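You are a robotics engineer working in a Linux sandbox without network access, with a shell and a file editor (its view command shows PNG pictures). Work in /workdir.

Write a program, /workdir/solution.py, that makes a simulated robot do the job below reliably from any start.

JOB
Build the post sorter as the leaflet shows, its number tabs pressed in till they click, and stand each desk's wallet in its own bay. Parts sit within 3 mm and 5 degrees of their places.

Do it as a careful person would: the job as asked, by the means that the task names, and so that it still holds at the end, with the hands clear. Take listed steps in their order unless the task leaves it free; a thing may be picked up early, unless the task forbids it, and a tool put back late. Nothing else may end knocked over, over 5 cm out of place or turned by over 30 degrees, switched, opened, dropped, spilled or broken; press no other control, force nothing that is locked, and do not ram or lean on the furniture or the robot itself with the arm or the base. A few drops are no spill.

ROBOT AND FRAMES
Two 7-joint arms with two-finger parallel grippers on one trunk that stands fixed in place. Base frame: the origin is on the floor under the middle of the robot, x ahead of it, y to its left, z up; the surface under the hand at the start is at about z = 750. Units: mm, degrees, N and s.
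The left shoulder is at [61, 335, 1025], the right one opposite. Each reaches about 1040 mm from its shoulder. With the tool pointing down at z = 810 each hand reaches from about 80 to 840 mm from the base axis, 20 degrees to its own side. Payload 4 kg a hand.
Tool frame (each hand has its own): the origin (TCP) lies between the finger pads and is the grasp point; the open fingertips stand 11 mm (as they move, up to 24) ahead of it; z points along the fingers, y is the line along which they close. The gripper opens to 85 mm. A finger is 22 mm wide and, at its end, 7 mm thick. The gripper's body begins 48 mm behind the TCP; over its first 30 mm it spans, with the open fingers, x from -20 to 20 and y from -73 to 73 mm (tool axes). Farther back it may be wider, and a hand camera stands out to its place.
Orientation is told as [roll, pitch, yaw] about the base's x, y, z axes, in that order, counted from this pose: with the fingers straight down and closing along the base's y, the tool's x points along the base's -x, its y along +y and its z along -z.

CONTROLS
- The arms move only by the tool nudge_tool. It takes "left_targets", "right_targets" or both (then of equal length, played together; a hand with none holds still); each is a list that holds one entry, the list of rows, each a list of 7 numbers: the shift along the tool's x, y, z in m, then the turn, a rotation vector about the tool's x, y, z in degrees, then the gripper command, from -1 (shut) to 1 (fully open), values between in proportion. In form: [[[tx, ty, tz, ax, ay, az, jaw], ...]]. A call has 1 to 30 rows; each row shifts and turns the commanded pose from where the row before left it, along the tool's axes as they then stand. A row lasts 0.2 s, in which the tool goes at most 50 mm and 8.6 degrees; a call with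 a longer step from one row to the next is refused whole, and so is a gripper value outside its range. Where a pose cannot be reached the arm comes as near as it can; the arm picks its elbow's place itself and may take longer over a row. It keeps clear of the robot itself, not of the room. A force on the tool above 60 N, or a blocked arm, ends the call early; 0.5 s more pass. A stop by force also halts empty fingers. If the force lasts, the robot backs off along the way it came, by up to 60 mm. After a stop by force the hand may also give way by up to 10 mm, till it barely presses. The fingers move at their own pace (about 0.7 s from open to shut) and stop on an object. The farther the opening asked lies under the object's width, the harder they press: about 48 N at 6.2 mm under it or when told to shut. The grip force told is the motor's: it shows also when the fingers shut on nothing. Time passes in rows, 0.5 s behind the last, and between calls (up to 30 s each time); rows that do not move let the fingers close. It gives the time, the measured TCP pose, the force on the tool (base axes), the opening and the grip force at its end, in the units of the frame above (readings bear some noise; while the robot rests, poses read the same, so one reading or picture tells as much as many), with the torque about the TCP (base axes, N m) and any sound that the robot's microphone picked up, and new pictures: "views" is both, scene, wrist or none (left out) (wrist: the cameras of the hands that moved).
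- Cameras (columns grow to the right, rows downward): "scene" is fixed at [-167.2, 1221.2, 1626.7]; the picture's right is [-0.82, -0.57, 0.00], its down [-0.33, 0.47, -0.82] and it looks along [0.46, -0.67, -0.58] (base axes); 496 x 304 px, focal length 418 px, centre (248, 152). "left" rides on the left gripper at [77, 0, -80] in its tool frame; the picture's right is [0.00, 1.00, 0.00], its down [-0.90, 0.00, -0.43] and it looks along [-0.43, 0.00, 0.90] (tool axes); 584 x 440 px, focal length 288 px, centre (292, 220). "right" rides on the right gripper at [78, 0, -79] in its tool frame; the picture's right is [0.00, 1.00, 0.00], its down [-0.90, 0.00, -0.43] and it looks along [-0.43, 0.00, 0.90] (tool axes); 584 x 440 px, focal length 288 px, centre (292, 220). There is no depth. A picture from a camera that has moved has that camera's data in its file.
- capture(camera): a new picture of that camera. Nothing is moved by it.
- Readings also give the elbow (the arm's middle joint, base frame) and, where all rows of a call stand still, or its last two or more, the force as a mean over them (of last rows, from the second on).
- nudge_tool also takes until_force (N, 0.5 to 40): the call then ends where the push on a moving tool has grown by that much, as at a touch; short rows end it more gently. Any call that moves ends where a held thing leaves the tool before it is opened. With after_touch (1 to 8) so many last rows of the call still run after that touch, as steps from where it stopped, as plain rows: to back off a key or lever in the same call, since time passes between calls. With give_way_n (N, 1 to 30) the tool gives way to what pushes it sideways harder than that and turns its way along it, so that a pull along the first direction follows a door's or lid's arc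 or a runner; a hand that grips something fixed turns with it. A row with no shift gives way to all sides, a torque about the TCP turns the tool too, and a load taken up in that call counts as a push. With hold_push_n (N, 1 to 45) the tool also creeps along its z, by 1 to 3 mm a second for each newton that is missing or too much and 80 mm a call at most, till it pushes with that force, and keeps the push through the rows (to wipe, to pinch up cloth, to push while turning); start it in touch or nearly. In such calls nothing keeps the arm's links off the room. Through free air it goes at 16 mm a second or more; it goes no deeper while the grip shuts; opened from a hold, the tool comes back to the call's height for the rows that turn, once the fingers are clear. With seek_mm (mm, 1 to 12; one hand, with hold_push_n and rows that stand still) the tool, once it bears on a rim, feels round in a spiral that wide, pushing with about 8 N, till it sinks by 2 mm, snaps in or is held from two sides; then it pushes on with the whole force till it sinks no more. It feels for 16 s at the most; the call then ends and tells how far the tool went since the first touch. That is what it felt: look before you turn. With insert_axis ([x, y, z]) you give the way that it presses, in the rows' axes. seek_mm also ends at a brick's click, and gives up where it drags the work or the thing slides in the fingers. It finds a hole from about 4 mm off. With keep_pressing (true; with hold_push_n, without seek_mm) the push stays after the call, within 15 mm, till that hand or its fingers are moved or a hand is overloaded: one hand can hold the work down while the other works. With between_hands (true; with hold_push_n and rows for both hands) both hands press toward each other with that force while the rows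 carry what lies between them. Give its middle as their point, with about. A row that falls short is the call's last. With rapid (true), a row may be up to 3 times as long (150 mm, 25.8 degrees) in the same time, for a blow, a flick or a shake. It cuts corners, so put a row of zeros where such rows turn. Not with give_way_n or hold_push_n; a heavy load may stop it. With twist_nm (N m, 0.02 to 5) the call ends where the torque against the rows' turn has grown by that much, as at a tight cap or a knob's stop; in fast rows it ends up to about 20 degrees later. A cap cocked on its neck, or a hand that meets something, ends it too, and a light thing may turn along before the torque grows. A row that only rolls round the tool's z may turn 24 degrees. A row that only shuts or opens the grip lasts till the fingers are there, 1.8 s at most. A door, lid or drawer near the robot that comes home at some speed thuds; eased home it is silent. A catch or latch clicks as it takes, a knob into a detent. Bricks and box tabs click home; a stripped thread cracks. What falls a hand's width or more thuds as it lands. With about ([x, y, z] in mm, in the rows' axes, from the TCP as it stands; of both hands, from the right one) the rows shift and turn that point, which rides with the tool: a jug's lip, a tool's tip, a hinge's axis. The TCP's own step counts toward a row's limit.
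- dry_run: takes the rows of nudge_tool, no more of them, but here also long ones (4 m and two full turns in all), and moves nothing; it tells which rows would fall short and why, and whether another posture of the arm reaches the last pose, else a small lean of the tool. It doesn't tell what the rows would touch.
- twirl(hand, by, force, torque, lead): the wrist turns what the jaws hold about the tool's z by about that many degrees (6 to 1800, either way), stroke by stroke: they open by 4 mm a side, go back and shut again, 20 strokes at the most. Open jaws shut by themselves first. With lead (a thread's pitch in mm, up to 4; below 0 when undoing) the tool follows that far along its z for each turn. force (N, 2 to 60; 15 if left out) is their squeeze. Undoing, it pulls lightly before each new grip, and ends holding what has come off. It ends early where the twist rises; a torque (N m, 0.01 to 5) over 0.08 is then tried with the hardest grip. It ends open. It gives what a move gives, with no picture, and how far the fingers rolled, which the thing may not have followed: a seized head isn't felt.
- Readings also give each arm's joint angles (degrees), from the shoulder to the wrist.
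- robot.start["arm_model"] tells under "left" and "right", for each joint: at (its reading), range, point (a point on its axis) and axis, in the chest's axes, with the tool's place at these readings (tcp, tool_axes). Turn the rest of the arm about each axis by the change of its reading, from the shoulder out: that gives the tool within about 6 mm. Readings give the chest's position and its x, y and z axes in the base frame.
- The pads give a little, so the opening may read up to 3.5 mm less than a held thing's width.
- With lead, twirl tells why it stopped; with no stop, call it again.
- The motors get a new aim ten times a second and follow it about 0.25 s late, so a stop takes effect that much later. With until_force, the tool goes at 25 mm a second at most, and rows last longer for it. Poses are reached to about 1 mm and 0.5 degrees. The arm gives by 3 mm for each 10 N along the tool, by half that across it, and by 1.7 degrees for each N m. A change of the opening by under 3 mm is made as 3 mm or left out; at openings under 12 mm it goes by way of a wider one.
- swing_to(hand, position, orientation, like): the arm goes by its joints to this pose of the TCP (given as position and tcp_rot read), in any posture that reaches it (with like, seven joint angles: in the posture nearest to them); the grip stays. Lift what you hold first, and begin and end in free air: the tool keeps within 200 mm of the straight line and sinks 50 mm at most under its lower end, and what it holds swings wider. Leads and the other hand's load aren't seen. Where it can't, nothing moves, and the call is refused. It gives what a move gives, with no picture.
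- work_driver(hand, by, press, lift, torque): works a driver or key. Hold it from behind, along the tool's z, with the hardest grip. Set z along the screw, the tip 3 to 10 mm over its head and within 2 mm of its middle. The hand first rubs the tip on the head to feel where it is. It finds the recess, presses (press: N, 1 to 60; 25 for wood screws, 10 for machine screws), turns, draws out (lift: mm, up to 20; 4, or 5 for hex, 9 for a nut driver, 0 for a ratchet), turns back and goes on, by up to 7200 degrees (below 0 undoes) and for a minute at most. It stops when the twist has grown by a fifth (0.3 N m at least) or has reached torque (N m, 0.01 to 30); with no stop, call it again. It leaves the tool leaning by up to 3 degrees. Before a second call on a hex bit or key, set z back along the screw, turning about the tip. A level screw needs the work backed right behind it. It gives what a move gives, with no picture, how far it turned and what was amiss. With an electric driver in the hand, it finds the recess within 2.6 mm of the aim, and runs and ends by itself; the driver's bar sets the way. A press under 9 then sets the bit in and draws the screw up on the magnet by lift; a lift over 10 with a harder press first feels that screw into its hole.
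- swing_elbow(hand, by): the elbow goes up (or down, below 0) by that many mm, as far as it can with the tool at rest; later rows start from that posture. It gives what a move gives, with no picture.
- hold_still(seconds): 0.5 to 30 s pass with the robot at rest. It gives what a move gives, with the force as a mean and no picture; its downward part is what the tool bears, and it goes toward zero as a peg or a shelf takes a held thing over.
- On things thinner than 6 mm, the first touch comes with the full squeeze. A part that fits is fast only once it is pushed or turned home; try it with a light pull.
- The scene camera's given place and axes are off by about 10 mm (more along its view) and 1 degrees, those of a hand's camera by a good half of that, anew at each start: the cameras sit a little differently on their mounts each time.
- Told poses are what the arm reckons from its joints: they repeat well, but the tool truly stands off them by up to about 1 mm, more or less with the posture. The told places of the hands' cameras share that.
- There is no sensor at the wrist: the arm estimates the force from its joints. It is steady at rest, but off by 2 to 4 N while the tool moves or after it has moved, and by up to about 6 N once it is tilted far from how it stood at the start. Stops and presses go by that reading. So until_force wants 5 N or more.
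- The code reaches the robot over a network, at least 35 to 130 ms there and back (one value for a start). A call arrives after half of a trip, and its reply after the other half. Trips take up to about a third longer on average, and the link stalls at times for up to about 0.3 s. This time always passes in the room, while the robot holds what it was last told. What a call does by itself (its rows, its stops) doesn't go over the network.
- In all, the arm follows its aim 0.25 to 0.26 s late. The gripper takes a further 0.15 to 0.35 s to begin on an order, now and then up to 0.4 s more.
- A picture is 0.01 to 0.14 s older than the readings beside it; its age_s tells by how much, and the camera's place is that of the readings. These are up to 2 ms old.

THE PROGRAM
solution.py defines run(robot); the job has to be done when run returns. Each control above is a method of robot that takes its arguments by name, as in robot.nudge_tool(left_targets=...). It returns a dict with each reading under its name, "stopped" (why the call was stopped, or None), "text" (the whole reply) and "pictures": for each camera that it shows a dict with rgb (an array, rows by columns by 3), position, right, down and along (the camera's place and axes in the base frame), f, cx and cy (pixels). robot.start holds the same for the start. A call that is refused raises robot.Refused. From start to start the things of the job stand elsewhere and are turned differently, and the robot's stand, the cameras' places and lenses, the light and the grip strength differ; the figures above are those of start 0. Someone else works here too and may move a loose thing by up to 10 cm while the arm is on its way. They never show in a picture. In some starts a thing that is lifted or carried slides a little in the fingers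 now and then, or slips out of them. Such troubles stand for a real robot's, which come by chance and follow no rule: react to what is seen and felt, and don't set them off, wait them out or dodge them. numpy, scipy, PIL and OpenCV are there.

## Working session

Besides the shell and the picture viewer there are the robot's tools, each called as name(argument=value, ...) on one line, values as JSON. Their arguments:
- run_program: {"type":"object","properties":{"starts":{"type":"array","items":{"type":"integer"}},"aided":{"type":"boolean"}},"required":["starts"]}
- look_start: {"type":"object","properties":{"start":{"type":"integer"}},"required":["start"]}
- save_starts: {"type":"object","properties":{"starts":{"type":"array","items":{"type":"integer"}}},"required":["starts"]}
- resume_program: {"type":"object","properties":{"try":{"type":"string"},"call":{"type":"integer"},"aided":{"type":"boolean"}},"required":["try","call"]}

Start 0 reads:
time: 0.0
left_position: [476.1, 407.7, 1025.0]
left_tcp_rot: [0.0, 0.0, 0.0]
left_wrist_force: [0.0, 0.0, 0.0]
left_moment: [0.0, 0.0, 0.0]
left_width: 85.2
left_finger_force: 0.3
left_joint angles: [11.6, 18.0, 30.5, 90.9, -9.4, 73.7, -159.7]
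left_elbow: [191.2, 309.1, 1423.9]
right_position: [374.0, -41.1, 1032.1]
right_tcp_rot: [0.0, 0.0, 0.0]
right_wrist_force: [0.0, 0.0, 0.0]
right_moment: [0.0, 0.0, 0.0]
right_width: 85.2
right_finger_force: 0.0
right_joint angles: [37.2, 17.4, -7.1, 88.4, 2.2, 74.3, 135.4]
right_elbow: [163.0, -258.9, 1426.0]
chest position: [0.1, 0.1, 1024.8]
chest axes: [[1.0, -0.0001, 0.0], [0.0001, 1.0, 0.0], [0.0, 0.0, 1.0]]
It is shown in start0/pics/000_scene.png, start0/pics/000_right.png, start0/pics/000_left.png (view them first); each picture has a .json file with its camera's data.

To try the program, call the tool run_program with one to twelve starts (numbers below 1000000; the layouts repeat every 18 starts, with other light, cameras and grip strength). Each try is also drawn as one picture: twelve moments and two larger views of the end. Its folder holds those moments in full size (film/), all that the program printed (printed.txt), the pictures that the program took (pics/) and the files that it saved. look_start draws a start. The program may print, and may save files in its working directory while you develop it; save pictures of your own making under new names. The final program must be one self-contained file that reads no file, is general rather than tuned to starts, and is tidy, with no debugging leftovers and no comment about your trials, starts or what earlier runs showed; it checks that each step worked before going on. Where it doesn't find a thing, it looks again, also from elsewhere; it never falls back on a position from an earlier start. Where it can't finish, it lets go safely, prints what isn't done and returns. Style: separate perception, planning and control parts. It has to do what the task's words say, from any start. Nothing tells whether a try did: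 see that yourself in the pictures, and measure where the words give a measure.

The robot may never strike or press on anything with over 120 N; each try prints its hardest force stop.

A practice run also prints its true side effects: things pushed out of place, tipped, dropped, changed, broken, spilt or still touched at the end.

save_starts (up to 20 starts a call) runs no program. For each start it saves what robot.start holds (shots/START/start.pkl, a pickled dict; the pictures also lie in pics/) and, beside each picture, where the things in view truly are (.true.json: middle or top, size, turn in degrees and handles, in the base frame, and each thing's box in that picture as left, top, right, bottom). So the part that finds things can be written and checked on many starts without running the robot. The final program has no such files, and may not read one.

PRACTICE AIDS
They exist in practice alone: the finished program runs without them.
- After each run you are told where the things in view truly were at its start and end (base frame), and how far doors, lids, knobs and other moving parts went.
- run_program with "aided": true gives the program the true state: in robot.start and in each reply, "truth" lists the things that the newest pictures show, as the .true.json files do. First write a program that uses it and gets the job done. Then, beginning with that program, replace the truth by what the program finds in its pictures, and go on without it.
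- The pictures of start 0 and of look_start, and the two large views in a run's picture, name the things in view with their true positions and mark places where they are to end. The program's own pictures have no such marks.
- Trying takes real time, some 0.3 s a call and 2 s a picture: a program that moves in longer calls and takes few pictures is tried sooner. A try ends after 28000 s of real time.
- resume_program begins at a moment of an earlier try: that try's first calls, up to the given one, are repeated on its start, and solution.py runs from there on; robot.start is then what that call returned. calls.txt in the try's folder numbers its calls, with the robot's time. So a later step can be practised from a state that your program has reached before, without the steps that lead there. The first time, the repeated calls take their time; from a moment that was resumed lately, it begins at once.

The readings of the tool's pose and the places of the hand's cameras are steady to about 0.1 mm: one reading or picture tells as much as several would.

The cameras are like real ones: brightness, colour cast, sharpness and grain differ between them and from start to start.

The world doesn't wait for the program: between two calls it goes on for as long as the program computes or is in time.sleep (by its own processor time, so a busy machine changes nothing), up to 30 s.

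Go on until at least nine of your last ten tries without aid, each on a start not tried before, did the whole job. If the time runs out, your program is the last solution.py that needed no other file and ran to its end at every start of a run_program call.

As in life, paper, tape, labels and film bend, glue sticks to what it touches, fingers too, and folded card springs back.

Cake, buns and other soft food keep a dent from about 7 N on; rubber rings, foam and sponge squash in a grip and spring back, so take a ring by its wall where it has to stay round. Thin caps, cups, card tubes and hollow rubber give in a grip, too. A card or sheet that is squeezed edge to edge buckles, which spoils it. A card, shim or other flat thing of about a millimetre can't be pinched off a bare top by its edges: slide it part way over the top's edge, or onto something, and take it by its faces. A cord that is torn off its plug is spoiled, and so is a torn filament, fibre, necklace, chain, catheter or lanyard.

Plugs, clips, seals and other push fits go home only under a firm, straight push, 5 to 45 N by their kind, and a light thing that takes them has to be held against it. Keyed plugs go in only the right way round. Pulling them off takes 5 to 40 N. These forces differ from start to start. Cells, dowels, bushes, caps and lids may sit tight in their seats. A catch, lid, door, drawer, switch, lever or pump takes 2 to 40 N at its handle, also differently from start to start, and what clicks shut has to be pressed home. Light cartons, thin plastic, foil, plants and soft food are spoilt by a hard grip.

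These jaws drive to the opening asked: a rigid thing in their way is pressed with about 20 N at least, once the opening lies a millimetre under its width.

```bash
cd /workdir; ls -laR . | head -50; cat start0/pics/*.json; nproc; python3 -V
```

```text
.:
total 16
drwxr-xr-x  4 agent agent 4096 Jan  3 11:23 .
drwxr-xr-x 22 root  root  4096 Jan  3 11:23 ..
drwxr-xr-x  2 agent agent 4096 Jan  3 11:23 pics
drwxr-xr-x  3 agent agent 4096 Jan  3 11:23 start0

./pics:
total 8
drwxr-xr-x 2 agent agent 4096 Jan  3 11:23 .
drwxr-xr-x 4 agent agent 4096 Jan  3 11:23 ..

./start0:
total 12
drwxr-xr-x 3 agent agent 4096 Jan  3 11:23 .
drwxr-xr-x 4 agent agent 4096 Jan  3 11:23 ..
drwxr-xr-x 2 agent agent 4096 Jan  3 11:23 pics

./start0/pics:
total 996
drwxr-xr-x 2 agent agent   4096 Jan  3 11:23 .
drwxr-xr-x 3 agent agent   4096 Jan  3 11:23 ..
-rw-r--r-- 1 agent agent    194 Jan  1  1970 000_left.json
-rw-r--r-- 1 agent agent 368419 Jan  1  1970 000_left.png
-rw-r--r-- 1 agent agent    195 Jan  1  1970 000_right.json
-rw-r--r-- 1 agent agent 349474 Jan  1  1970 000_right.png
-rw-r--r-- 1 agent agent    199 Jan  1  1970 000_scene.json
-rw-r--r-- 1 agent agent 275670 Jan  1  1970 000_scene.png
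{"position": [400.6, 408.5, 1104.7], "right": [0.0001, 1.0, -0.0017], "down": [0.9035, 0.0006, 0.4287], "along": [0.4287, -0.0015, -0.9035], "f": 287.9, "cx": 292.0, "cy": 220.0, "age_s": 0.079}{"position": [294.5, -42.1, 1112.1], "right": [0.0008, 1.0, -0.0011], "down": [0.9031, -0.0002, 0.4294], "along": [0.4294, -0.0014, -0.9031], "f": 287.9, "cx": 292.0, "cy": 220.0, "age_s": 0.084}{"position": [-167.2, 1221.2, 1626.7], "right": [-0.8233, -0.5676, 0.0], "down": [-0.3268, 0.4741, -0.8176], "along": [0.4641, -0.6731, -0.5758], "f": 417.6, "cx": 248.0, "cy": 152.0, "age_s": 0.102}2
Python 3.13.15
```

View /workdir/start0/pics/000_scene.png

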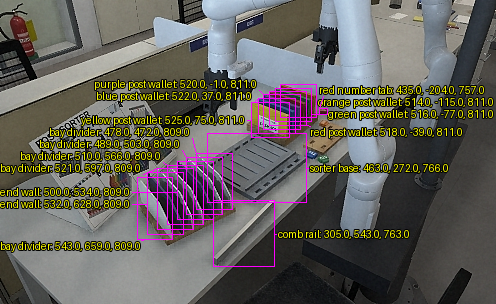

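View /workdir/start0/pics/000_right.png

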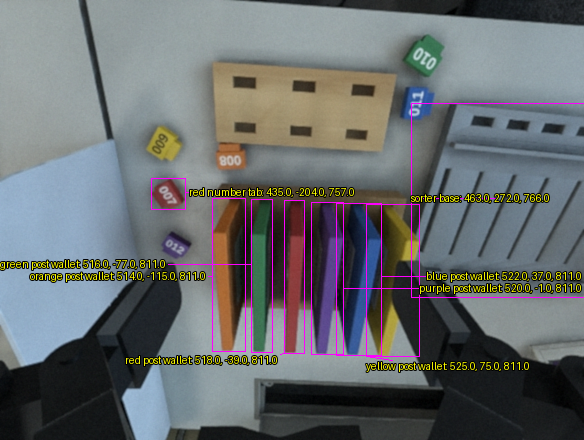

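View /workdir/start0/pics/000_left.png

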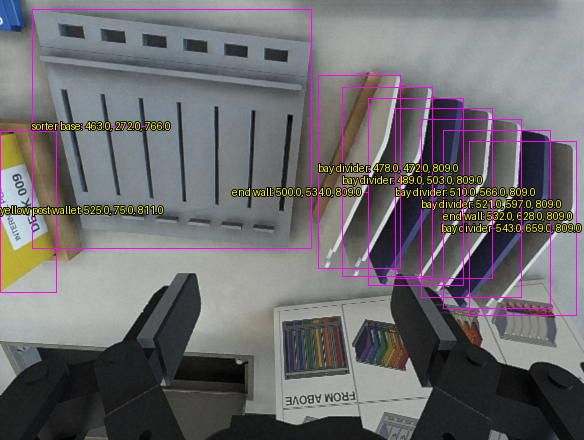

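save_starts(starts=[0,1,2,3,4,5,6,7,8,9,10,11,12,13,14,15,16,17])

```text
shots/0: start.pkl, pics/000_scene.true.json, pics/000_right.true.json, pics/000_left.true.json
shots/1: start.pkl, pics/000_scene.true.json, pics/000_right.true.json, pics/000_left.true.json
shots/2: start.pkl, pics/000_scene.true.json, pics/000_right.true.json, pics/000_left.true.json
shots/3: start.pkl, pics/000_scene.true.json, pics/000_right.true.json, pics/000_left.true.json
shots/4: start.pkl, pics/000_scene.true.json, pics/000_right.true.json, pics/000_left.true.json
shots/5: start.pkl, pics/000_scene.true.json, pics/000_right.true.json, pics/000_left.true.json
shots/6: start.pkl, pics/000_scene.true.json, pics/000_right.true.json, pics/000_left.true.json
shots/7: start.pkl, pics/000_scene.true.json, pics/000_right.true.json, pics/000_left.true.json
shots/8: start.pkl, pics/000_scene.true.json, pics/000_right.true.json, pics/000_left.true.json
shots/9: start.pkl, pics/000_scene.true.json, pics/000_right.true.json, pics/000_left.true.json
shots/10: start.pkl, pics/000_scene.true.json, pics/000_right.true.json, pics/000_left.true.json
shots/11: start.pkl, pics/000_scene.true.json, pics/000_right.true.json, pics/000_left.true.json
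shots/12: start.pkl, pics/000_scene.true.json, pics/000_right.true.json, pics/000_left.true.json
shots/13: start.pkl, pics/000_scene.true.json, pics/000_right.true.json, pics/000_left.true.json
shots/14: start.pkl, pics/000_scene.true.json, pics/000_right.true.json, pics/000_left.true.json
shots/15: start.pkl, pics/000_scene.true.json, pics/000_right.true.json, pics/000_left.true.json
shots/16: start.pkl, pics/000_scene.true.json, pics/000_right.true.json, pics/000_left.true.json
shots/17: start.pkl, pics/000_scene.true.json, pics/000_right.true.json, pics/000_left.true.json
```

look_start(start=1)

```text
time: 0.0
left_position: [422.8, 515.6, 1083.8]
left_tcp_rot: [-0.1, 0.0, 0.1]
left_wrist_force: [0.0, 0.0, 0.0]
left_moment: [0.0, 0.0, 0.0]
left_width: 85.3
left_finger_force: 0.0
left_joint angles: [-2.1, 14.0, 33.3, 85.3, -7.8, 83.0, -144.5]
left_elbow: [165.1, 339.9, 1432.0]
right_position: [375.8, -2.3, 1086.5]
right_tcp_rot: [0.0, 0.0, 0.0]
right_wrist_force: [0.0, 0.0, 0.0]
right_moment: [0.0, 0.0, 0.0]
right_width: 85.3
right_finger_force: 0.0
right_joint angles: [48.3, 19.7, 3.5, 74.9, -1.2, 85.5, 135.2]
right_elbow: [157.9, -227.8, 1421.0]
chest position: [-0.0, -0.1, 1025.0]
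chest axes: [[1.0, -0.0003, 0.0], [0.0003, 1.0, 0.0], [0.0, 0.0, 1.0]]
pictures: runs/002_start1/pics/000_scene.png, runs/002_start1/pics/000_right.png, runs/002_start1/pics/000_left.png
```

```bash
cd /workdir; ls shots/0 shots/0/pics; cat shots/0/pics/*.true.json; python3 -c "
import pickle
d=pickle.load(open('shots/0/start.pkl','rb'))
for k,v in d.items():
    if k=='pictures':
        for c,p in v.items(): print(c,{kk:(vv if kk!='rgb' else vv.shape) for kk,vv in p.items()})
    else: print(k,repr(v))
"
```

```text
shots/0:
pics
start.pkl

shots/0/pics:
000_left.json
000_left.png
000_left.true.json
000_right.json
000_right.png
000_right.true.json
000_scene.json
000_scene.png
000_scene.true.json
{"time_s": 0.0, "things": [{"name": "sorter base", "centre": [463.0, 272.0, 766.0], "size": [280.0, 246.0, 32.0], "yaw": -96.0, "tilt": 0, "foot_top_z": [750.0, 782.0], "box": [32, 9, 311, 248]}, {"name": "bay divider", "centre": [543.0, 659.0, 809.0], "size": [4.0, 193.0, 109.0], "yaw": -109.0, "tilt": 0, "foot_top_z": [754.0, 863.0], "box": [469, 141, 576, 315]}, {"name": "end wall", "centre": [532.0, 628.0, 809.0], "size": [6.0, 193.0, 109.0], "yaw": -109.0, "tilt": 0, "foot_top_z": [754.0, 863.0], "box": [443, 130, 550, 308]}, {"name": "bay divider", "centre": [521.0, 597.0, 809.0], "size": [4.0, 193.0, 109.0], "yaw": -109.0, "tilt": 0, "foot_top_z": [754.0, 863.0], "box": [421, 119, 521, 297]}, {"name": "bay divider", "centre": [510.0, 566.0, 809.0], "size": [4.0, 193.0, 109.0], "yaw": -109.0, "tilt": 0, "foot_top_z": [754.0, 863.0], "box": [395, 108, 492, 278]}, {"name": "end wall", "centre": [500.0, 534.0, 809.0], "size": [6.0, 193.0, 109.0], "yaw": -109.0, "tilt": 0, "foot_top_z": [754.0, 863.0], "box": [368, 98, 463, 285]}, {"name": "bay divider", "centre": [489.0, 503.0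, 809.0], "size": [4.0, 193.0, 109.0], "yaw": -109.0, "tilt": 0, "foot_top_z": [754.0, 863.0], "box": [342, 87, 432, 276]}, {"name": "bay divider", "centre": [478.0, 472.0, 809.0], "size": [4.0, 193.0, 109.0], "yaw": -109.0, "tilt": 0, "foot_top_z": [754.0, 863.0], "box": [318, 75, 400, 268]}, {"name": "comb rail", "centre": [305.0, 543.0, 763.0], "size": [276.0, 12.0, 26.0], "yaw": -91.0, "tilt": 0, "foot_top_z": [750.0, 776.0]}, {"name": "red post wallet", "centre": [518.0, -39.0, 811.0], "size": [14.0, 162.0, 114.0], "yaw": -93.0, "tilt": 0, "foot_top_z": [754.0, 868.0]}, {"name": "orange post wallet", "centre": [514.0, -115.0, 811.0], "size": [14.0, 162.0, 114.0], "yaw": -93.0, "tilt": 0, "foot_top_z": [754.0, 868.0]}, {"name": "yellow post wallet", "centre": [525.0, 75.0, 811.0], "size": [14.0, 162.0, 114.0], "yaw": -93.0, "tilt": 0, "foot_top_z": [754.0, 868.0], "box": [0, 131, 56, 292]}, {"name": "green post wallet", "centre": [516.0, -77.0, 811.0], "size": [14.0, 162.0, 114.0], "yaw": -93.0, "tilt": 0, "foot_top_z": [754.0, 868.0]}, {"name": "blue post wallet", "centre": [522.0, 37.0, 811.0], "size": [14.0, 162.0, 114.0], "yaw": -93.0, "tilt": 0, "foot_top_z": [754.0, 868.0]}, {"name": "purple post wallet", "centre": [520.0, -1.0, 811.0], "size": [14.0, 162.0, 114.0], "yaw": -93.0, "tilt": 0, "foot_top_z": [754.0, 868.0]}, {"name": "red number tab", "centre": [435.0, -204.0, 757.0], "size": [34.0, 14.0, 31.0], "yaw": -156.0, "tilt": 90, "foot_top_z": [750.0, 764.0]}]}{"time_s": 0.0, "things": [{"name": "sorter base", "centre": [463.0, 272.0, 766.0], "size": [280.0, 246.0, 32.0], "yaw": -96.0, "tilt": 0, "foot_top_z": [750.0, 782.0], "box": [411, 103, 584, 297]}, {"name": "bay divider", "centre": [543.0, 659.0, 809.0], "size": [4.0, 193.0, 109.0], "yaw": -109.0, "tilt":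 0, "foot_top_z": [754.0, 863.0]}, {"name": "end wall", "centre": [532.0, 628.0, 809.0], "size": [6.0, 193.0, 109.0], "yaw": -109.0, "tilt": 0, "foot_top_z": [754.0, 863.0]}, {"name": "bay divider", "centre": [521.0, 597.0, 809.0], "size": [4.0, 193.0, 109.0], "yaw": -109.0, "tilt": 0, "foot_top_z": [754.0, 863.0]}, {"name": "bay divider", "centre": [510.0, 566.0, 809.0], "size": [4.0, 193.0, 109.0], "yaw": -109.0, "tilt": 0, "foot_top_z": [754.0, 863.0]}, {"name": "end wall", "centre": [500.0, 534.0, 809.0], "size": [6.0, 193.0, 109.0], "yaw": -109.0, "tilt": 0, "foot_top_z": [754.0, 863.0]}, {"name": "bay divider", "centre": [489.0, 503.0, 809.0], "size": [4.0, 193.0, 109.0], "yaw": -109.0, "tilt": 0, "foot_top_z": [754.0, 863.0]}, {"name": "bay divider", "centre": [478.0, 472.0, 809.0], "size": [4.0, 193.0, 109.0], "yaw": -109.0, "tilt": 0, "foot_top_z": [754.0, 863.0]}, {"name": "comb rail", "centre": [305.0, 543.0, 763.0], "size": [276.0, 12.0, 26.0], "yaw": -91.0, "tilt": 0, "foot_top_z": [750.0, 776.0]}, {"name": "red post wallet", "centre": [518.0, -39.0, 811.0], "size": [14.0, 162.0, 114.0], "yaw": -93.0, "tilt": 0, "foot_top_z": [754.0, 868.0], "box": [284, 200, 304, 353]}, {"name": "orange post wallet", "centre": [514.0, -115.0, 811.0], "size": [14.0, 162.0, 114.0], "yaw": -93.0, "tilt": 0, "foot_top_z": [754.0, 868.0], "box": [212, 198, 245, 351]}, {"name": "yellow post wallet", "centre": [525.0, 75.0, 811.0], "size": [14.0, 162.0, 114.0], "yaw": -93.0, "tilt": 0, "foot_top_z": [754.0, 868.0], "box": [366, 204, 419, 356]}, {"name": "green post wallet", "centre": [516.0, -77.0, 811.0], "size": [14.0, 162.0, 114.0], "yaw": -93.0, "tilt": 0, "foot_top_z": [754.0, 868.0], "box": [251, 199, 272, 352]}, {"name": "blue post wallet", "centre": [522.0, 37.0, 811.0], "size":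 [14.0, 162.0, 114.0], "yaw": -93.0, "tilt": 0, "foot_top_z": [754.0, 868.0], "box": [336, 203, 381, 355]}, {"name": "purple post wallet", "centre": [520.0, -1.0, 811.0], "size": [14.0, 162.0, 114.0], "yaw": -93.0, "tilt": 0, "foot_top_z": [754.0, 868.0], "box": [311, 202, 343, 354]}, {"name": "red number tab", "centre": [435.0, -204.0, 757.0], "size": [34.0, 14.0, 31.0], "yaw": -156.0, "tilt": 90, "foot_top_z": [750.0, 764.0], "box": [151, 178, 185, 209]}]}{"time_s": 0.0, "things": [{"name": "sorter base", "centre": [463.0, 272.0, 766.0], "size": [280.0, 246.0, 32.0], "yaw": -96.0, "tilt": 0, "foot_top_z": [750.0, 782.0], "box": [207, 133, 306, 202]}, {"name": "bay divider", "centre": [543.0, 659.0, 809.0], "size": [4.0, 193.0, 109.0], "yaw": -109.0, "tilt": 0, "foot_top_z": [754.0, 863.0], "box": [137, 177, 172, 239]}, {"name": "end wall", "centre": [532.0, 628.0, 809.0], "size": [6.0, 193.0, 109.0], "yaw": -109.0, "tilt": 0, "foot_top_z": [754.0, 863.0], "box": [147, 172, 183, 234]}, {"name": "bay divider", "centre": [521.0, 597.0, 809.0], "size": [4.0, 193.0, 109.0], "yaw": -109.0, "tilt": 0, "foot_top_z": [754.0, 863.0], "box": [157, 168, 193, 229]}, {"name": "bay divider", "centre": [510.0, 566.0, 809.0], "size": [4.0, 193.0, 109.0], "yaw": -109.0, "tilt": 0, "foot_top_z": [754.0, 863.0], "box": [167, 165, 203, 224]}, {"name": "end wall", "centre": [500.0, 534.0, 809.0], "size": [6.0, 193.0, 109.0], "yaw": -109.0, "tilt": 0, "foot_top_z": [754.0, 863.0], "box": [177, 161, 213, 219]}, {"name": "bay divider", "centre": [489.0, 503.0, 809.0], "size": [4.0, 193.0, 109.0], "yaw": -109.0, "tilt": 0, "foot_top_z": [754.0, 863.0], "box": [186, 157, 222, 214]}, {"name": "bay divider", "centre": [478.0, 472.0, 809.0], "size": [4.0, 193.0, 109.0], "yaw": -109.0, "tilt": 0, "foot_top_z":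 [754.0, 863.0], "box": [196, 153, 232, 209]}, {"name": "comb rail", "centre": [305.0, 543.0, 763.0], "size": [276.0, 12.0, 26.0], "yaw": -91.0, "tilt": 0, "foot_top_z": [750.0, 776.0], "box": [213, 200, 274, 266]}, {"name": "red post wallet", "centre": [518.0, -39.0, 811.0], "size": [14.0, 162.0, 114.0], "yaw": -93.0, "tilt": 0, "foot_top_z": [754.0, 868.0], "box": [269, 91, 306, 125]}, {"name": "orange post wallet", "centre": [514.0, -115.0, 811.0], "size": [14.0, 162.0, 114.0], "yaw": -93.0, "tilt": 0, "foot_top_z": [754.0, 868.0], "box": [280, 84, 316, 117]}, {"name": "yellow post wallet", "centre": [525.0, 75.0, 811.0], "size": [14.0, 162.0, 114.0], "yaw": -93.0, "tilt": 0, "foot_top_z": [754.0, 868.0], "box": [251, 102, 289, 137]}, {"name": "green post wallet", "centre": [516.0, -77.0, 811.0], "size": [14.0, 162.0, 114.0], "yaw": -93.0, "tilt": 0, "foot_top_z": [754.0, 868.0], "box": [275, 88, 311, 121]}, {"name": "blue post wallet", "centre": [522.0, 37.0, 811.0], "size": [14.0, 162.0, 114.0], "yaw": -93.0, "tilt": 0, "foot_top_z": [754.0, 868.0], "box": [258, 98, 295, 133]}, {"name": "purple post wallet", "centre": [520.0, -1.0, 811.0], "size": [14.0, 162.0, 114.0], "yaw": -93.0, "tilt": 0, "foot_top_z": [754.0, 868.0], "box": [263, 94, 300, 129]}, {"name": "red number tab", "centre": [435.0, -204.0, 757.0], "size": [34.0, 14.0, 31.0], "yaw": -156.0, "tilt": 90, "foot_top_z": [750.0, 764.0], "box": [319, 108, 327, 114]}]}stopped None
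text 'time: 0.0\nleft_position: [476.1, 407.7, 1025.0]\nleft_tcp_rot: [0.0, 0.0, 0.0]\nleft_wrist_force: [0.0, 0.0, 0.0]\nleft_moment: [0.0, 0.0, 0.0]\nleft_width: 85.2\nleft_finger_force: 0.3\nleft_joint angles: [11.6, 18.0, 30.5, 90.9, -9.4, 73.7, -159.7]\nleft_elbow: [191.2, 309.1, 1423.9]\nright_position: [374.0, -41.1, 1032.1]\nright_tcp_rot: [0.0, 0.0, 0.0]\nright_wrist_force: [0.0, 0.0, 0.0]\nright_moment: [0.0, 0.0, 0.0]\nright_width: 85.2\nright_finger_force: 0.0\nright_joint angles: [37.2, 17.4, -7.1, 88.4, 2.2, 74.3, 135.4]\nright_elbow: [163.0, -258.9, 1426.0]\nchest position: [0.1, 0.1, 1024.8]\nchest axes: [[1.0, -0.0001, 0.0], [0.0001, 1.0, 0.0], [0.0, 0.0, 1.0]]'
time 0.0
left_position [476.1, 407.7, 1025.0]
left_tcp_rot [0.0, 0.0, 0.0]
left_wrist_force [0.0, 0.0, 0.0]
left_moment [0.0, 0.0, 0.0]
left_width 85.2
left_finger_force 0.3
left_joint angles [11.6, 18.0, 30.5, 90.9, -9.4, 73.7, -159.7]
left_elbow [191.2, 309.1, 1423.9]
right_position [374.0, -41.1, 1032.1]
right_tcp_rot [0.0, 0.0, 0.0]
right_wrist_force [0.0, 0.0, 0.0]
right_moment [0.0, 0.0, 0.0]
right_width 85.2
right_finger_force 0.0
right_joint angles [37.2, 17.4, -7.1, 88.4, 2.2, 74.3, 135.4]
right_elbow [163.0, -258.9, 1426.0]
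chest position [0.1, 0.1, 1024.8]
chest axes [[1.0, -0.0001, 0.0], [0.0001, 1.0, 0.0], [0.0, 0.0, 1.0]]
scene {'position': array([-167.2, 1221.2, 1626.7]), 'right': array([-0.8233, -0.5676,  0.    ]), 'down': array([-0.3268,  0.4741, -0.8176]), 'along': array([ 0.4641, -0.6731, -0.5758]), 'f': 417.6, 'cx': 248.0, 'cy': 152.0, 'age_s': 0.102, 'rgb': (304, 496, 3)}
right {'position': array([ 294.5,  -42.1, 1112.1]), 'right': array([ 8.0e-04,  1.0e+00, -1.1e-03]), 'down': array([ 9.031e-01, -2.000e-04,  4.294e-01]), 'along': array([ 0.4294, -0.0014, -0.9031]), 'f': 287.9, 'cx': 292.0, 'cy': 220.0, 'age_s': 0.084, 'rgb': (440, 584, 3)}
left {'position': array([ 400.6,  408.5, 1104.7]), 'right': array([ 1.0e-04,  1.0e+00, -1.7e-03]), 'down': array([9.035e-01, 6.000e-04, 4.287e-01]), 'along': array([ 0.4287, -0.0015, -0.9035]), 'f': 287.9, 'cx': 292.0, 'cy': 220.0, 'age_s': 0.079, 'rgb': (440, 584, 3)}
arm_model {'left': {'at': [11.62, 17.96, 30.5, 90.95, -9.4, 73.69, -159.69], 'range': [[-175.0, 175.0], [-126.0, 126.0], [-175.0, 175.0], [2.0, 145.0], [-175.0, 175.0], [-117.0, 117.0], [-175.0, 175.0]], 'point': [[60.0, 330.0, -128.4], [61.1, 335.3, 0.0], [125.9, 328.4, 200.1], [191.3, 309.4, 399.3], [380.8, 372.8, 339.6], [476.2, 407.9, 309.8], [476.2, 407.7, 142.4]], 'axis': [[0.0, 0.0, -1.0], [0.2014, 0.9795, 0.0], [0.302, -0.0621, 0.9513], [-0.2995, 0.9412, 0.1565], [0.8999, 0.3331, -0.2813], [-0.3472, 0.9378, -0.0002], [-0.0004, -0.0004, -1.0]], 'slides': [False, False, False, False, False, False, False], 'tcp': [476.2, 407.7, 0.3], 'tool_axes': [[-1.0, -0.0001, 0.0004], [-0.0001, 1.0, -0.0004], [-0.0004, -0.0004, -1.0]]}, 'right': {'at': [37.2, 17.43, -7.1, 88.39, 2.19, 74.3, 135.4], 'range': [[-175.0, 175.0], [-126.0, 126.0], [-175.0, 175.0], [2.0, 145.0], [-175.0, 175.0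], [-117.0, 117.0], [-175.0, 175.0]], 'point': [[60.0, -330.0, -128.4], [63.3, -334.3, 0.0], [117.3, -301.3, 200.7], [163.1, -258.6, 401.7], [301.6, -113.1, 345.6], [374.1, -41.4, 317.0], [374.0, -41.2, 149.5]], 'axis': [[0.0, 0.0, 1.0], [-0.6047, 0.7965, 0.0], [-0.2386, -0.1811, -0.9541], [-0.694, 0.719, 0.037], [-0.6858, -0.6758, 0.2703], [-0.7019, 0.7123, 0.0003], [-0.0001, -0.0005, 1.0]], 'slides': [False, False, False, False, False, False, False], 'tcp': [374.0, -41.1, 7.5], 'tool_axes': [[-1.0, 0.0004, -0.0001], [0.0004, 1.0, 0.0005], [0.0001, 0.0005, -1.0]]}}
```

View /workdir/runs/002_start1/pics/000_scene.png

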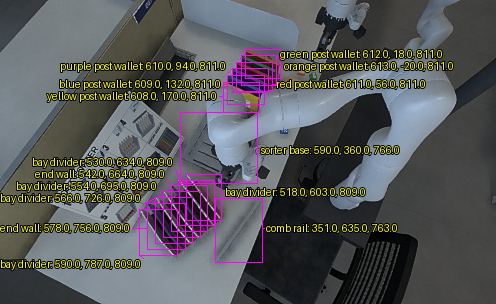

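```bash
cd /workdir; mkdir -p dev v; cat > dev/mont.py <<'E'
import pickle,numpy as np,cv2,sys
from PIL import Image
def load(s): return pickle.load(open(f'/workdir/shots/{s}/start.pkl','rb'))
if __name__=='__main__':
  for cam in ['scene','left','right']:
    for k in range(2):
        ims=[]
        for s in range(9*k,9*k+9):
            im=load(s)['pictures'][cam]['rgb'].copy()
            cv2.putText(im,str(s),(5,20),0,0.7,(255,0,0),2)
            ims.append(im)
        H=max(i.shape[0] for i in ims);W=max(i.shape[1] for i in ims)
        ims=[np.pad(i,((0,H-i.shape[0]),(0,W-i.shape[1]),(0,0))) for i in ims]
        Image.fromarray(np.vstack([np.hstack(ims[3*r:3*r+3]) for r in range(3)])).save(f'/workdir/v/m_{cam}_{k}.png')
E
python3 dev/mont.py
python3 - <<'E'
import json,pickle
for s in range(18):
    d=pickle.load(open(f'/workdir/shots/{s}/start.pkl','rb'))
    print('---',s,d['left_position'],d['right_position'],d['chest position'],[ (c,p['rgb'].shape,p['f'],p['position'].round()) for c,p in d['pictures'].items()])
    t=json.load(open(f'/workdir/shots/{s}/pics/000_scene.true.json'))['things']
    for x in t:
        if 'divider' in x['name'] or ('wallet' in x['name'] and 'red' not in x['name']): continue
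        print('   ',x['name'],x['centre'],x['size'],x['yaw'],x['tilt'],x['foot_top_z'])
E
```

```text
--- 0 [476.1, 407.7, 1025.0] [374.0, -41.1, 1032.1] [0.1, 0.1, 1024.8] [('scene', (304, 496, 3), 417.6, array([-167., 1221., 1627.])), ('right', (440, 584, 3), 287.9, array([ 294.,  -42., 1112.])), ('left', (440, 584, 3), 287.9, array([ 401.,  408., 1105.]))]
    sorter base [463.0, 272.0, 766.0] [280.0, 246.0, 32.0] -96.0 0 [750.0, 782.0]
    end wall [532.0, 628.0, 809.0] [6.0, 193.0, 109.0] -109.0 0 [754.0, 863.0]
    end wall [500.0, 534.0, 809.0] [6.0, 193.0, 109.0] -109.0 0 [754.0, 863.0]
    comb rail [305.0, 543.0, 763.0] [276.0, 12.0, 26.0] -91.0 0 [750.0, 776.0]
    red post wallet [518.0, -39.0, 811.0] [14.0, 162.0, 114.0] -93.0 0 [754.0, 868.0]
    red number tab [435.0, -204.0, 757.0] [34.0, 14.0, 31.0] -156.0 90 [750.0, 764.0]
--- 1 [422.8, 515.6, 1083.8] [375.8, -2.3, 1086.5] [-0.0, -0.1, 1025.0] [('scene', (304, 496, 3), 273.2, array([ 287.,  693., 1825.])), ('right', (440, 584, 3), 287.9, array([ 298.,   -3., 1167.])), ('left', (440, 584, 3), 287.9, array([ 347.,  517., 1163.]))]
    sorter base [590.0, 360.0, 766.0] [280.0, 246.0, 32.0] -86.0 0 [750.0, 782.0]
    end wall [578.0, 756.0, 809.0] [6.0, 193.0, 109.0] -111.0 0 [754.0, 863.0]
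    end wall [542.0, 664.0, 809.0] [6.0, 193.0, 109.0] -111.0 0 [754.0, 863.0]
    comb rail [351.0, 635.0, 763.0] [276.0, 12.0, 26.0] -97.0 0 [750.0, 776.0]
    red post wallet [611.0, 56.0, 811.0] [14.0, 162.0, 114.0] -88.0 0 [754.0, 868.0]
    red number tab [381.0, 16.0, 757.0] [34.0, 14.0, 31.0] -95.0 90 [750.0, 764.0]
--- 2 [207.5, 782.0, 1006.5] [374.5, 40.7, 1067.9] [-0.0, 0.1, 1024.9] [('scene', (304, 496, 3), 417.6, array([-291., 1320., 1750.])), ('right', (440, 584, 3), 287.9, array([ 297.,   40., 1148.])), ('left', (440, 584, 3), 287.9, array([ 132.,  783., 1086.]))]
    sorter base [415.0, 464.0, 766.0] [280.0, 246.0, 32.0] -87.0 0 [750.0, 782.0]
    end wall [385.0, 875.0, 809.0] [6.0, 193.0, 109.0] -85.0 0 [754.0, 863.0]
    end wall [393.0, 776.0, 809.0] [6.0, 193.0, 109.0] -85.0 0 [754.0, 863.0]
    comb rail [224.0, 741.0, 763.0] [276.0, 12.0, 26.0] 94.0 0 [750.0, 776.0]
    red post wallet [519.0, 150.0, 811.0] [14.0, 162.0, 114.0] -79.0 0 [754.0, 868.0]
    red number tab [493.0, -2.0, 757.0] [34.0, 14.0, 31.0] -146.0 90 [750.0, 764.0]
--- 3 [469.8, 452.4, 1028.9] [374.0, 44.8, 1007.1] [-0.1, 0.1, 1024.9] [('scene', (304, 496, 3), 417.6, array([ -64., 1105., 1786.])), ('right', (440, 584, 3), 287.9, array([ 296.,   44., 1088.])), ('left', (440, 584, 3), 287.9, array([ 394.,  454., 1108.]))]
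    sorter base [531.0, 320.0, 766.0] [280.0, 246.0, 32.0] -84.0 0 [750.0, 782.0]
    end wall [542.0, 730.0, 809.0] [6.0, 193.0, 109.0] -67.0 0 [754.0, 863.0]
    end wall [581.0, 639.0, 809.0] [6.0, 193.0, 109.0] -67.0 0 [754.0, 863.0]
    comb rail [393.0, 644.0, 763.0] [276.0, 12.0, 26.0] 91.0 0 [750.0, 776.0]
    red post wallet [622.0, 22.0, 811.0] [14.0, 162.0, 114.0] -91.0 0 [754.0, 868.0]
    red number tab [328.0, 167.0, 757.0] [34.0, 14.0, 31.0] 128.0 90 [750.0, 764.0]
--- 4 [521.9, 542.4, 993.9] [376.0, 10.4, 1033.4] [-0.1, 0.0, 1024.7] [('scene', (304, 496, 3), 350.2, array([-127.,  865., 1455.])), ('right', (440, 584, 3), 287.9, array([ 298.,   10., 1114.])), ('left', (440, 584, 3), 287.9, array([ 446.,  543., 1073.]))]
    sorter base [629.0, 325.0, 766.0] [280.0, 246.0, 32.0] 2.0 0 [750.0, 782.0]
    end wall [602.0, 661.0, 809.0] [6.0, 193.0, 109.0] -92.0 0 [754.0, 863.0]
    end wall [599.0, 563.0, 809.0] [6.0, 193.0, 109.0] -92.0 0 [754.0, 863.0]
    comb rail [406.0, 594.0, 763.0] [276.0, 12.0, 26.0] -90.0 0 [750.0, 776.0]
    red post wallet [707.0, -44.0, 811.0] [14.0, 162.0, 114.0] -92.0 0 [754.0, 868.0]
    red number tab [510.0, -101.0, 757.0] [34.0, 14.0, 31.0] -166.0 90 [750.0, 764.0]
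--- 5 [467.9, 413.3, 1082.9] [376.0, -10.4, 1022.9] [-0.0, -0.1, 1024.7] [('scene', (304, 496, 3), 417.6, array([  75., 1482., 2061.])), ('right', (440, 584, 3), 287.9, array([ 298.,  -11., 1103.])), ('left', (440, 584, 3), 287.9, array([ 392.,  414., 1162.]))]
    sorter base [481.0, 229.0, 766.0] [280.0, 246.0, 32.0] -95.0 0 [750.0, 782.0]
    end wall [564.0, 602.0, 809.0] [6.0, 193.0, 109.0] -84.0 0 [754.0, 863.0]
    end wall [575.0, 503.0, 809.0] [6.0, 193.0, 109.0] -84.0 0 [754.0, 863.0]
    comb rail [392.0, 570.0, 763.0] [276.0, 12.0, 26.0] -82.0 0 [750.0, 776.0]
    red post wallet [565.0, -133.0, 811.0] [14.0, 162.0, 114.0] -111.0 0 [754.0, 868.0]
    red number tab [274.0, -48.0, 757.0] [34.0, 14.0, 31.0] -61.0 90 [750.0, 764.0]
--- 6 [445.7, 601.3, 1076.3] [368.6, 72.6, 970.8] [-0.1, -0.1, 1024.8] [('scene', (304, 496, 3), 316.8, array([ -45., 1018., 1553.])), ('right', (440, 584, 3), 287.9, array([ 290.,   72., 1051.])), ('left', (440, 584, 3), 287.9, array([ 367.,  602., 1154.]))]
    sorter base [457.0, 282.0, 766.0] [280.0, 246.0, 32.0] -79.0 0 [750.0, 782.0]
    end wall [461.0, 701.0, 809.0] [6.0, 193.0, 109.0] -91.0 0 [754.0, 863.0]
    end wall [459.0, 602.0, 809.0] [6.0, 193.0, 109.0] -91.0 0 [754.0, 863.0]
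    comb rail [283.0, 623.0, 763.0] [276.0, 12.0, 26.0] -99.0 0 [750.0, 776.0]
    red post wallet [507.0, -29.0, 811.0] [14.0, 162.0, 114.0] -88.0 0 [754.0, 868.0]
    red number tab [281.0, 145.0, 757.0] [34.0, 14.0, 31.0] -132.0 90 [750.0, 764.0]
--- 7 [459.5, 472.3, 1019.2] [375.7, 1.0, 1004.2] [0.1, -0.0, 1024.9] [('scene', (304, 496, 3), 331.3, array([  64.,  878., 1585.])), ('right', (440, 584, 3), 287.9, array([ 298.,    0., 1085.])), ('left', (440, 584, 3), 287.9, array([ 384.,  474., 1099.]))]
    sorter base [465.0, 349.0, 766.0] [280.0, 246.0, 32.0] 9.0 0 [750.0, 782.0]
    end wall [518.0, 724.0, 809.0] [6.0, 193.0, 109.0] -68.0 0 [754.0, 863.0]
    end wall [555.0, 632.0, 809.0] [6.0, 193.0, 109.0] -68.0 0 [754.0, 863.0]
    comb rail [359.0, 660.0, 763.0] [276.0, 12.0, 26.0] -94.0 0 [750.0, 776.0]
    red post wallet [675.0, 32.0, 811.0] [14.0, 162.0, 114.0] -90.0 0 [754.0, 868.0]
    red number tab [404.0, -110.0, 757.0] [34.0, 14.0, 31.0] -148.0 90 [750.0, 764.0]
--- 8 [375.4, 552.8, 1095.9] [375.5, 16.6, 1097.7] [-0.0, 0.1, 1024.6] [('scene', (304, 496, 3), 322.6, array([  77., 1001., 1521.])), ('right', (440, 584, 3), 287.9, array([ 298.,   16., 1178.])), ('left', (440, 584, 3), 287.9, array([ 300.,  554., 1175.]))]
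    sorter base [471.0, 239.0, 766.0] [280.0, 246.0, 32.0] -90.0 0 [750.0, 782.0]
    end wall [514.0, 616.0, 809.0] [6.0, 193.0, 109.0] -94.0 0 [754.0, 863.0]
    end wall [506.0, 518.0, 809.0] [6.0, 193.0, 109.0] -94.0 0 [754.0, 863.0]
    comb rail [350.0, 541.0, 763.0] [276.0, 12.0, 26.0] -81.0 0 [750.0, 776.0]
    red post wallet [567.0, -84.0, 811.0] [14.0, 162.0, 114.0] -76.0 0 [754.0, 868.0]
    red number tab [307.0, 154.0, 757.0] [34.0, 14.0, 31.0] 161.0 90 [750.0, 764.0]
--- 9 [484.5, 548.8, 1018.7] [519.3, -450.0, 1074.8] [-0.1, 0.1, 1024.8] [('scene', (304, 496, 3), 417.6, array([ -427., -1171.,  1952.])), ('right', (440, 584, 3), 287.9, array([ 441., -451., 1155.])), ('left', (440, 584, 3), 287.9, array([ 409.,  550., 1098.]))]
    sorter base [562.0, 339.0, 766.0] [280.0, 246.0, 32.0] -171.0 0 [750.0, 782.0]
    end wall [516.0, 711.0, 809.0] [6.0, 193.0, 109.0] -62.0 0 [754.0, 863.0]
    end wall [563.0, 624.0, 809.0] [6.0, 193.0, 109.0] -62.0 0 [754.0, 863.0]
    comb rail [331.0, 618.0, 763.0] [276.0, 12.0, 26.0] 105.0 0 [750.0, 776.0]
    red post wallet [642.0, 55.0, 811.0] [14.0, 162.0, 114.0] -86.0 0 [754.0, 868.0]
    orange number tab [382.0, 195.0, 757.0] [34.0, 14.0, 31.0] -132.0 90 [750.0, 764.0]
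--- 10 [347.6, 494.1, 1016.2] [371.1, 61.4, 1003.7] [0.0, 0.2, 1024.8] [('scene', (304, 496, 3), 417.6, array([-560., 1286., 2032.])), ('right', (440, 584, 3), 287.9, array([ 293.,   61., 1084.])), ('left', (440, 584, 3), 287.9, array([ 272.,  495., 1096.]))]
    sorter base [443.0, 341.0, 766.0] [280.0, 246.0, 32.0] -81.0 0 [750.0, 782.0]
    end wall [465.0, 718.0, 809.0] [6.0, 193.0, 109.0] -75.0 0 [754.0, 863.0]
    end wall [490.0, 622.0, 809.0] [6.0, 193.0, 109.0] -75.0 0 [754.0, 863.0]
    comb rail [299.0, 628.0, 763.0] [276.0, 12.0, 26.0] -98.0 0 [750.0, 776.0]
    red post wallet [583.0, 38.0, 811.0] [14.0, 162.0, 114.0] -73.0 0 [754.0, 868.0]
    orange number tab [283.0, 195.0, 757.0] [34.0, 14.0, 31.0] -28.0 90 [750.0, 764.0]
--- 11 [464.9, 482.6, 1016.7] [372.4, 53.1, 1043.2] [0.0, -0.1, 1024.9] [('scene', (304, 496, 3), 282.4, array([ 172., 1026., 1512.])), ('right', (440, 584, 3), 287.9, array([ 295.,   53., 1124.])), ('left', (440, 584, 3), 287.9, array([ 389.,  484., 1096.]))]
    sorter base [442.0, 249.0, 766.0] [280.0, 246.0, 32.0] -96.0 0 [750.0, 782.0]
    end wall [498.0, 636.0, 809.0] [6.0, 193.0, 109.0] -112.0 0 [754.0, 863.0]
    end wall [461.0, 544.0, 809.0] [6.0, 193.0, 109.0] -112.0 0 [754.0, 863.0]
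    comb rail [247.0, 567.0, 763.0] [276.0, 12.0, 26.0] 79.0 0 [750.0, 776.0]
    red post wallet [544.0, -86.0, 811.0] [14.0, 162.0, 114.0] -66.0 0 [754.0, 868.0]
    red number tab [232.0, -70.0, 757.0] [34.0, 14.0, 31.0] 38.0 90 [750.0, 764.0]
--- 12 [419.2, 497.4, 1075.5] [374.6, 37.7, 1068.9] [0.1, 0.0, 1024.7] [('scene', (304, 496, 3), 354.7, array([ -51.,  811., 1609.])), ('right', (440, 584, 3), 287.9, array([ 296.,   37., 1149.])), ('left', (440, 584, 3), 287.9, array([ 344.,  498., 1155.]))]
    sorter base [554.0, 271.0, 766.0] [280.0, 246.0, 32.0] -94.0 0 [750.0, 782.0]
    end wall [608.0, 675.0, 809.0] [6.0, 193.0, 109.0] -109.0 0 [754.0, 863.0]
    end wall [576.0, 582.0, 809.0] [6.0, 193.0, 109.0] -109.0 0 [754.0, 863.0]
    comb rail [407.0, 487.0, 763.0] [276.0, 12.0, 26.0] 86.0 0 [750.0, 776.0]
    red post wallet [598.0, -77.0, 811.0] [14.0, 162.0, 114.0] -81.0 0 [754.0, 868.0]
    red number tab [311.0, -47.0, 757.0] [34.0, 14.0, 31.0] 171.0 90 [750.0, 764.0]
--- 13 [547.0, 516.0, 1010.9] [376.5, -3.1, 1039.0] [-0.1, 0.1, 1024.8] [('scene', (304, 496, 3), 306.8, array([ 116.,  996., 1441.])), ('right', (440, 584, 3), 287.9, array([ 298.,   -4., 1120.])), ('left', (440, 584, 3), 287.9, array([ 472.,  517., 1090.]))]
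    sorter base [460.0, 236.0, 766.0] [280.0, 246.0, 32.0] -9.0 0 [750.0, 782.0]
    end wall [609.0, 576.0, 809.0] [6.0, 193.0, 109.0] -72.0 0 [754.0, 863.0]
    end wall [639.0, 481.0, 809.0] [6.0, 193.0, 109.0] -72.0 0 [754.0, 863.0]
    comb rail [440.0, 594.0, 763.0] [276.0, 12.0, 26.0] 76.0 0 [750.0, 776.0]
    red post wallet [547.0, -134.0, 811.0] [14.0, 162.0, 114.0] -98.0 0 [754.0, 868.0]
    red number tab [351.0, 75.0, 757.0] [34.0, 14.0, 31.0] -92.0 90 [750.0, 764.0]
--- 14 [419.7, 633.5, 1014.4] [373.4, 44.4, 1088.1] [0.1, -0.0, 1024.9] [('scene', (304, 496, 3), 417.6, array([-431., 1365., 1966.])), ('right', (440, 584, 3), 287.9, array([ 296.,   44., 1168.])), ('left', (440, 584, 3), 287.9, array([ 344.,  635., 1093.]))]
    sorter base [596.0, 281.0, 766.0] [280.0, 246.0, 32.0] 79.0 0 [750.0, 782.0]
    end wall [652.0, 640.0, 809.0] [6.0, 193.0, 109.0] -97.0 0 [754.0, 863.0]
    end wall [639.0, 542.0, 809.0] [6.0, 193.0, 109.0] -97.0 0 [754.0, 863.0]
    comb rail [442.0, 637.0, 763.0] [276.0, 12.0, 26.0] 92.0 0 [750.0, 776.0]
    red post wallet [595.0, -36.0, 811.0] [14.0, 162.0, 114.0] -88.0 0 [754.0, 868.0]
    red number tab [343.0, 47.0, 757.0] [34.0, 14.0, 31.0] 122.0 90 [750.0, 764.0]
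--- 15 [520.9, 543.2, 999.2] [373.6, 49.1, 1005.9] [0.0, -0.0, 1024.9] [('scene', (304, 496, 3), 417.6, array([-192., 1242., 1810.])), ('right', (440, 584, 3), 287.9, array([ 295.,   48., 1086.])), ('left', (440, 584, 3), 287.9, array([ 445.,  544., 1078.]))]
    sorter base [473.0, 252.0, 766.0] [280.0, 246.0, 32.0] -95.0 0 [750.0, 782.0]
    end wall [535.0, 637.0, 809.0] [6.0, 193.0, 109.0] -117.0 0 [754.0, 863.0]
    end wall [489.0, 549.0, 809.0] [6.0, 193.0, 109.0] -117.0 0 [754.0, 863.0]
    comb rail [300.0, 689.0, 763.0] [276.0, 12.0, 26.0] 104.0 0 [750.0, 776.0]
    red post wallet [540.0, -74.0, 811.0] [14.0, 162.0, 114.0] -83.0 0 [754.0, 868.0]
    red number tab [325.0, -224.0, 757.0] [34.0, 14.0, 31.0] 26.0 90 [750.0, 764.0]
--- 16 [463.9, 488.7, 1103.2] [493.1, -526.5, 1094.8] [-0.0, -0.0, 1024.8] [('scene', (304, 496, 3), 312.7, array([  70.,  939., 1573.])), ('right', (440, 584, 3), 287.9, array([ 415., -528., 1176.])), ('left', (440, 584, 3), 287.9, array([ 388.,  490., 1183.]))]
    sorter base [578.0, 289.0, 766.0] [280.0, 246.0, 32.0] -175.0 0 [750.0, 782.0]
    end wall [618.0, 650.0, 809.0] [6.0, 193.0, 109.0] -87.0 0 [754.0, 863.0]
    end wall [623.0, 551.0, 809.0] [6.0, 193.0, 109.0] -87.0 0 [754.0, 863.0]
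    comb rail [486.0, 635.0, 763.0] [276.0, 12.0, 26.0] -85.0 0 [750.0, 776.0]
    red post wallet [693.0, -59.0, 811.0] [14.0, 162.0, 114.0] -94.0 0 [754.0, 868.0]
    red number tab [348.0, 187.0, 757.0] [34.0, 14.0, 31.0] 132.0 90 [750.0, 764.0]
--- 17 [433.6, 473.5, 1081.5] [374.6, 35.7, 1038.1] [0.1, 0.2, 1024.6] [('scene', (304, 496, 3), 417.6, array([-343.,  919., 1775.])), ('right', (440, 584, 3), 287.9, array([ 296.,   35., 1119.])), ('left', (440, 584, 3), 287.9, array([ 358.,  474., 1161.]))]
    sorter base [580.0, 255.0, 766.0] [280.0, 246.0, 32.0] 11.0 0 [750.0, 782.0]
    end wall [584.0, 638.0, 809.0] [6.0, 193.0, 109.0] -72.0 0 [754.0, 863.0]
    end wall [615.0, 544.0, 809.0] [6.0, 193.0, 109.0] -72.0 0 [754.0, 863.0]
    comb rail [405.0, 541.0, 763.0] [276.0, 12.0, 26.0] 84.0 0 [750.0, 776.0]
    red post wallet [672.0, -58.0, 811.0] [14.0, 162.0, 114.0] -99.0 0 [754.0, 868.0]
    red number tab [366.0, -100.0, 757.0] [34.0, 14.0, 31.0] -117.0 90 [750.0, 764.0]
```

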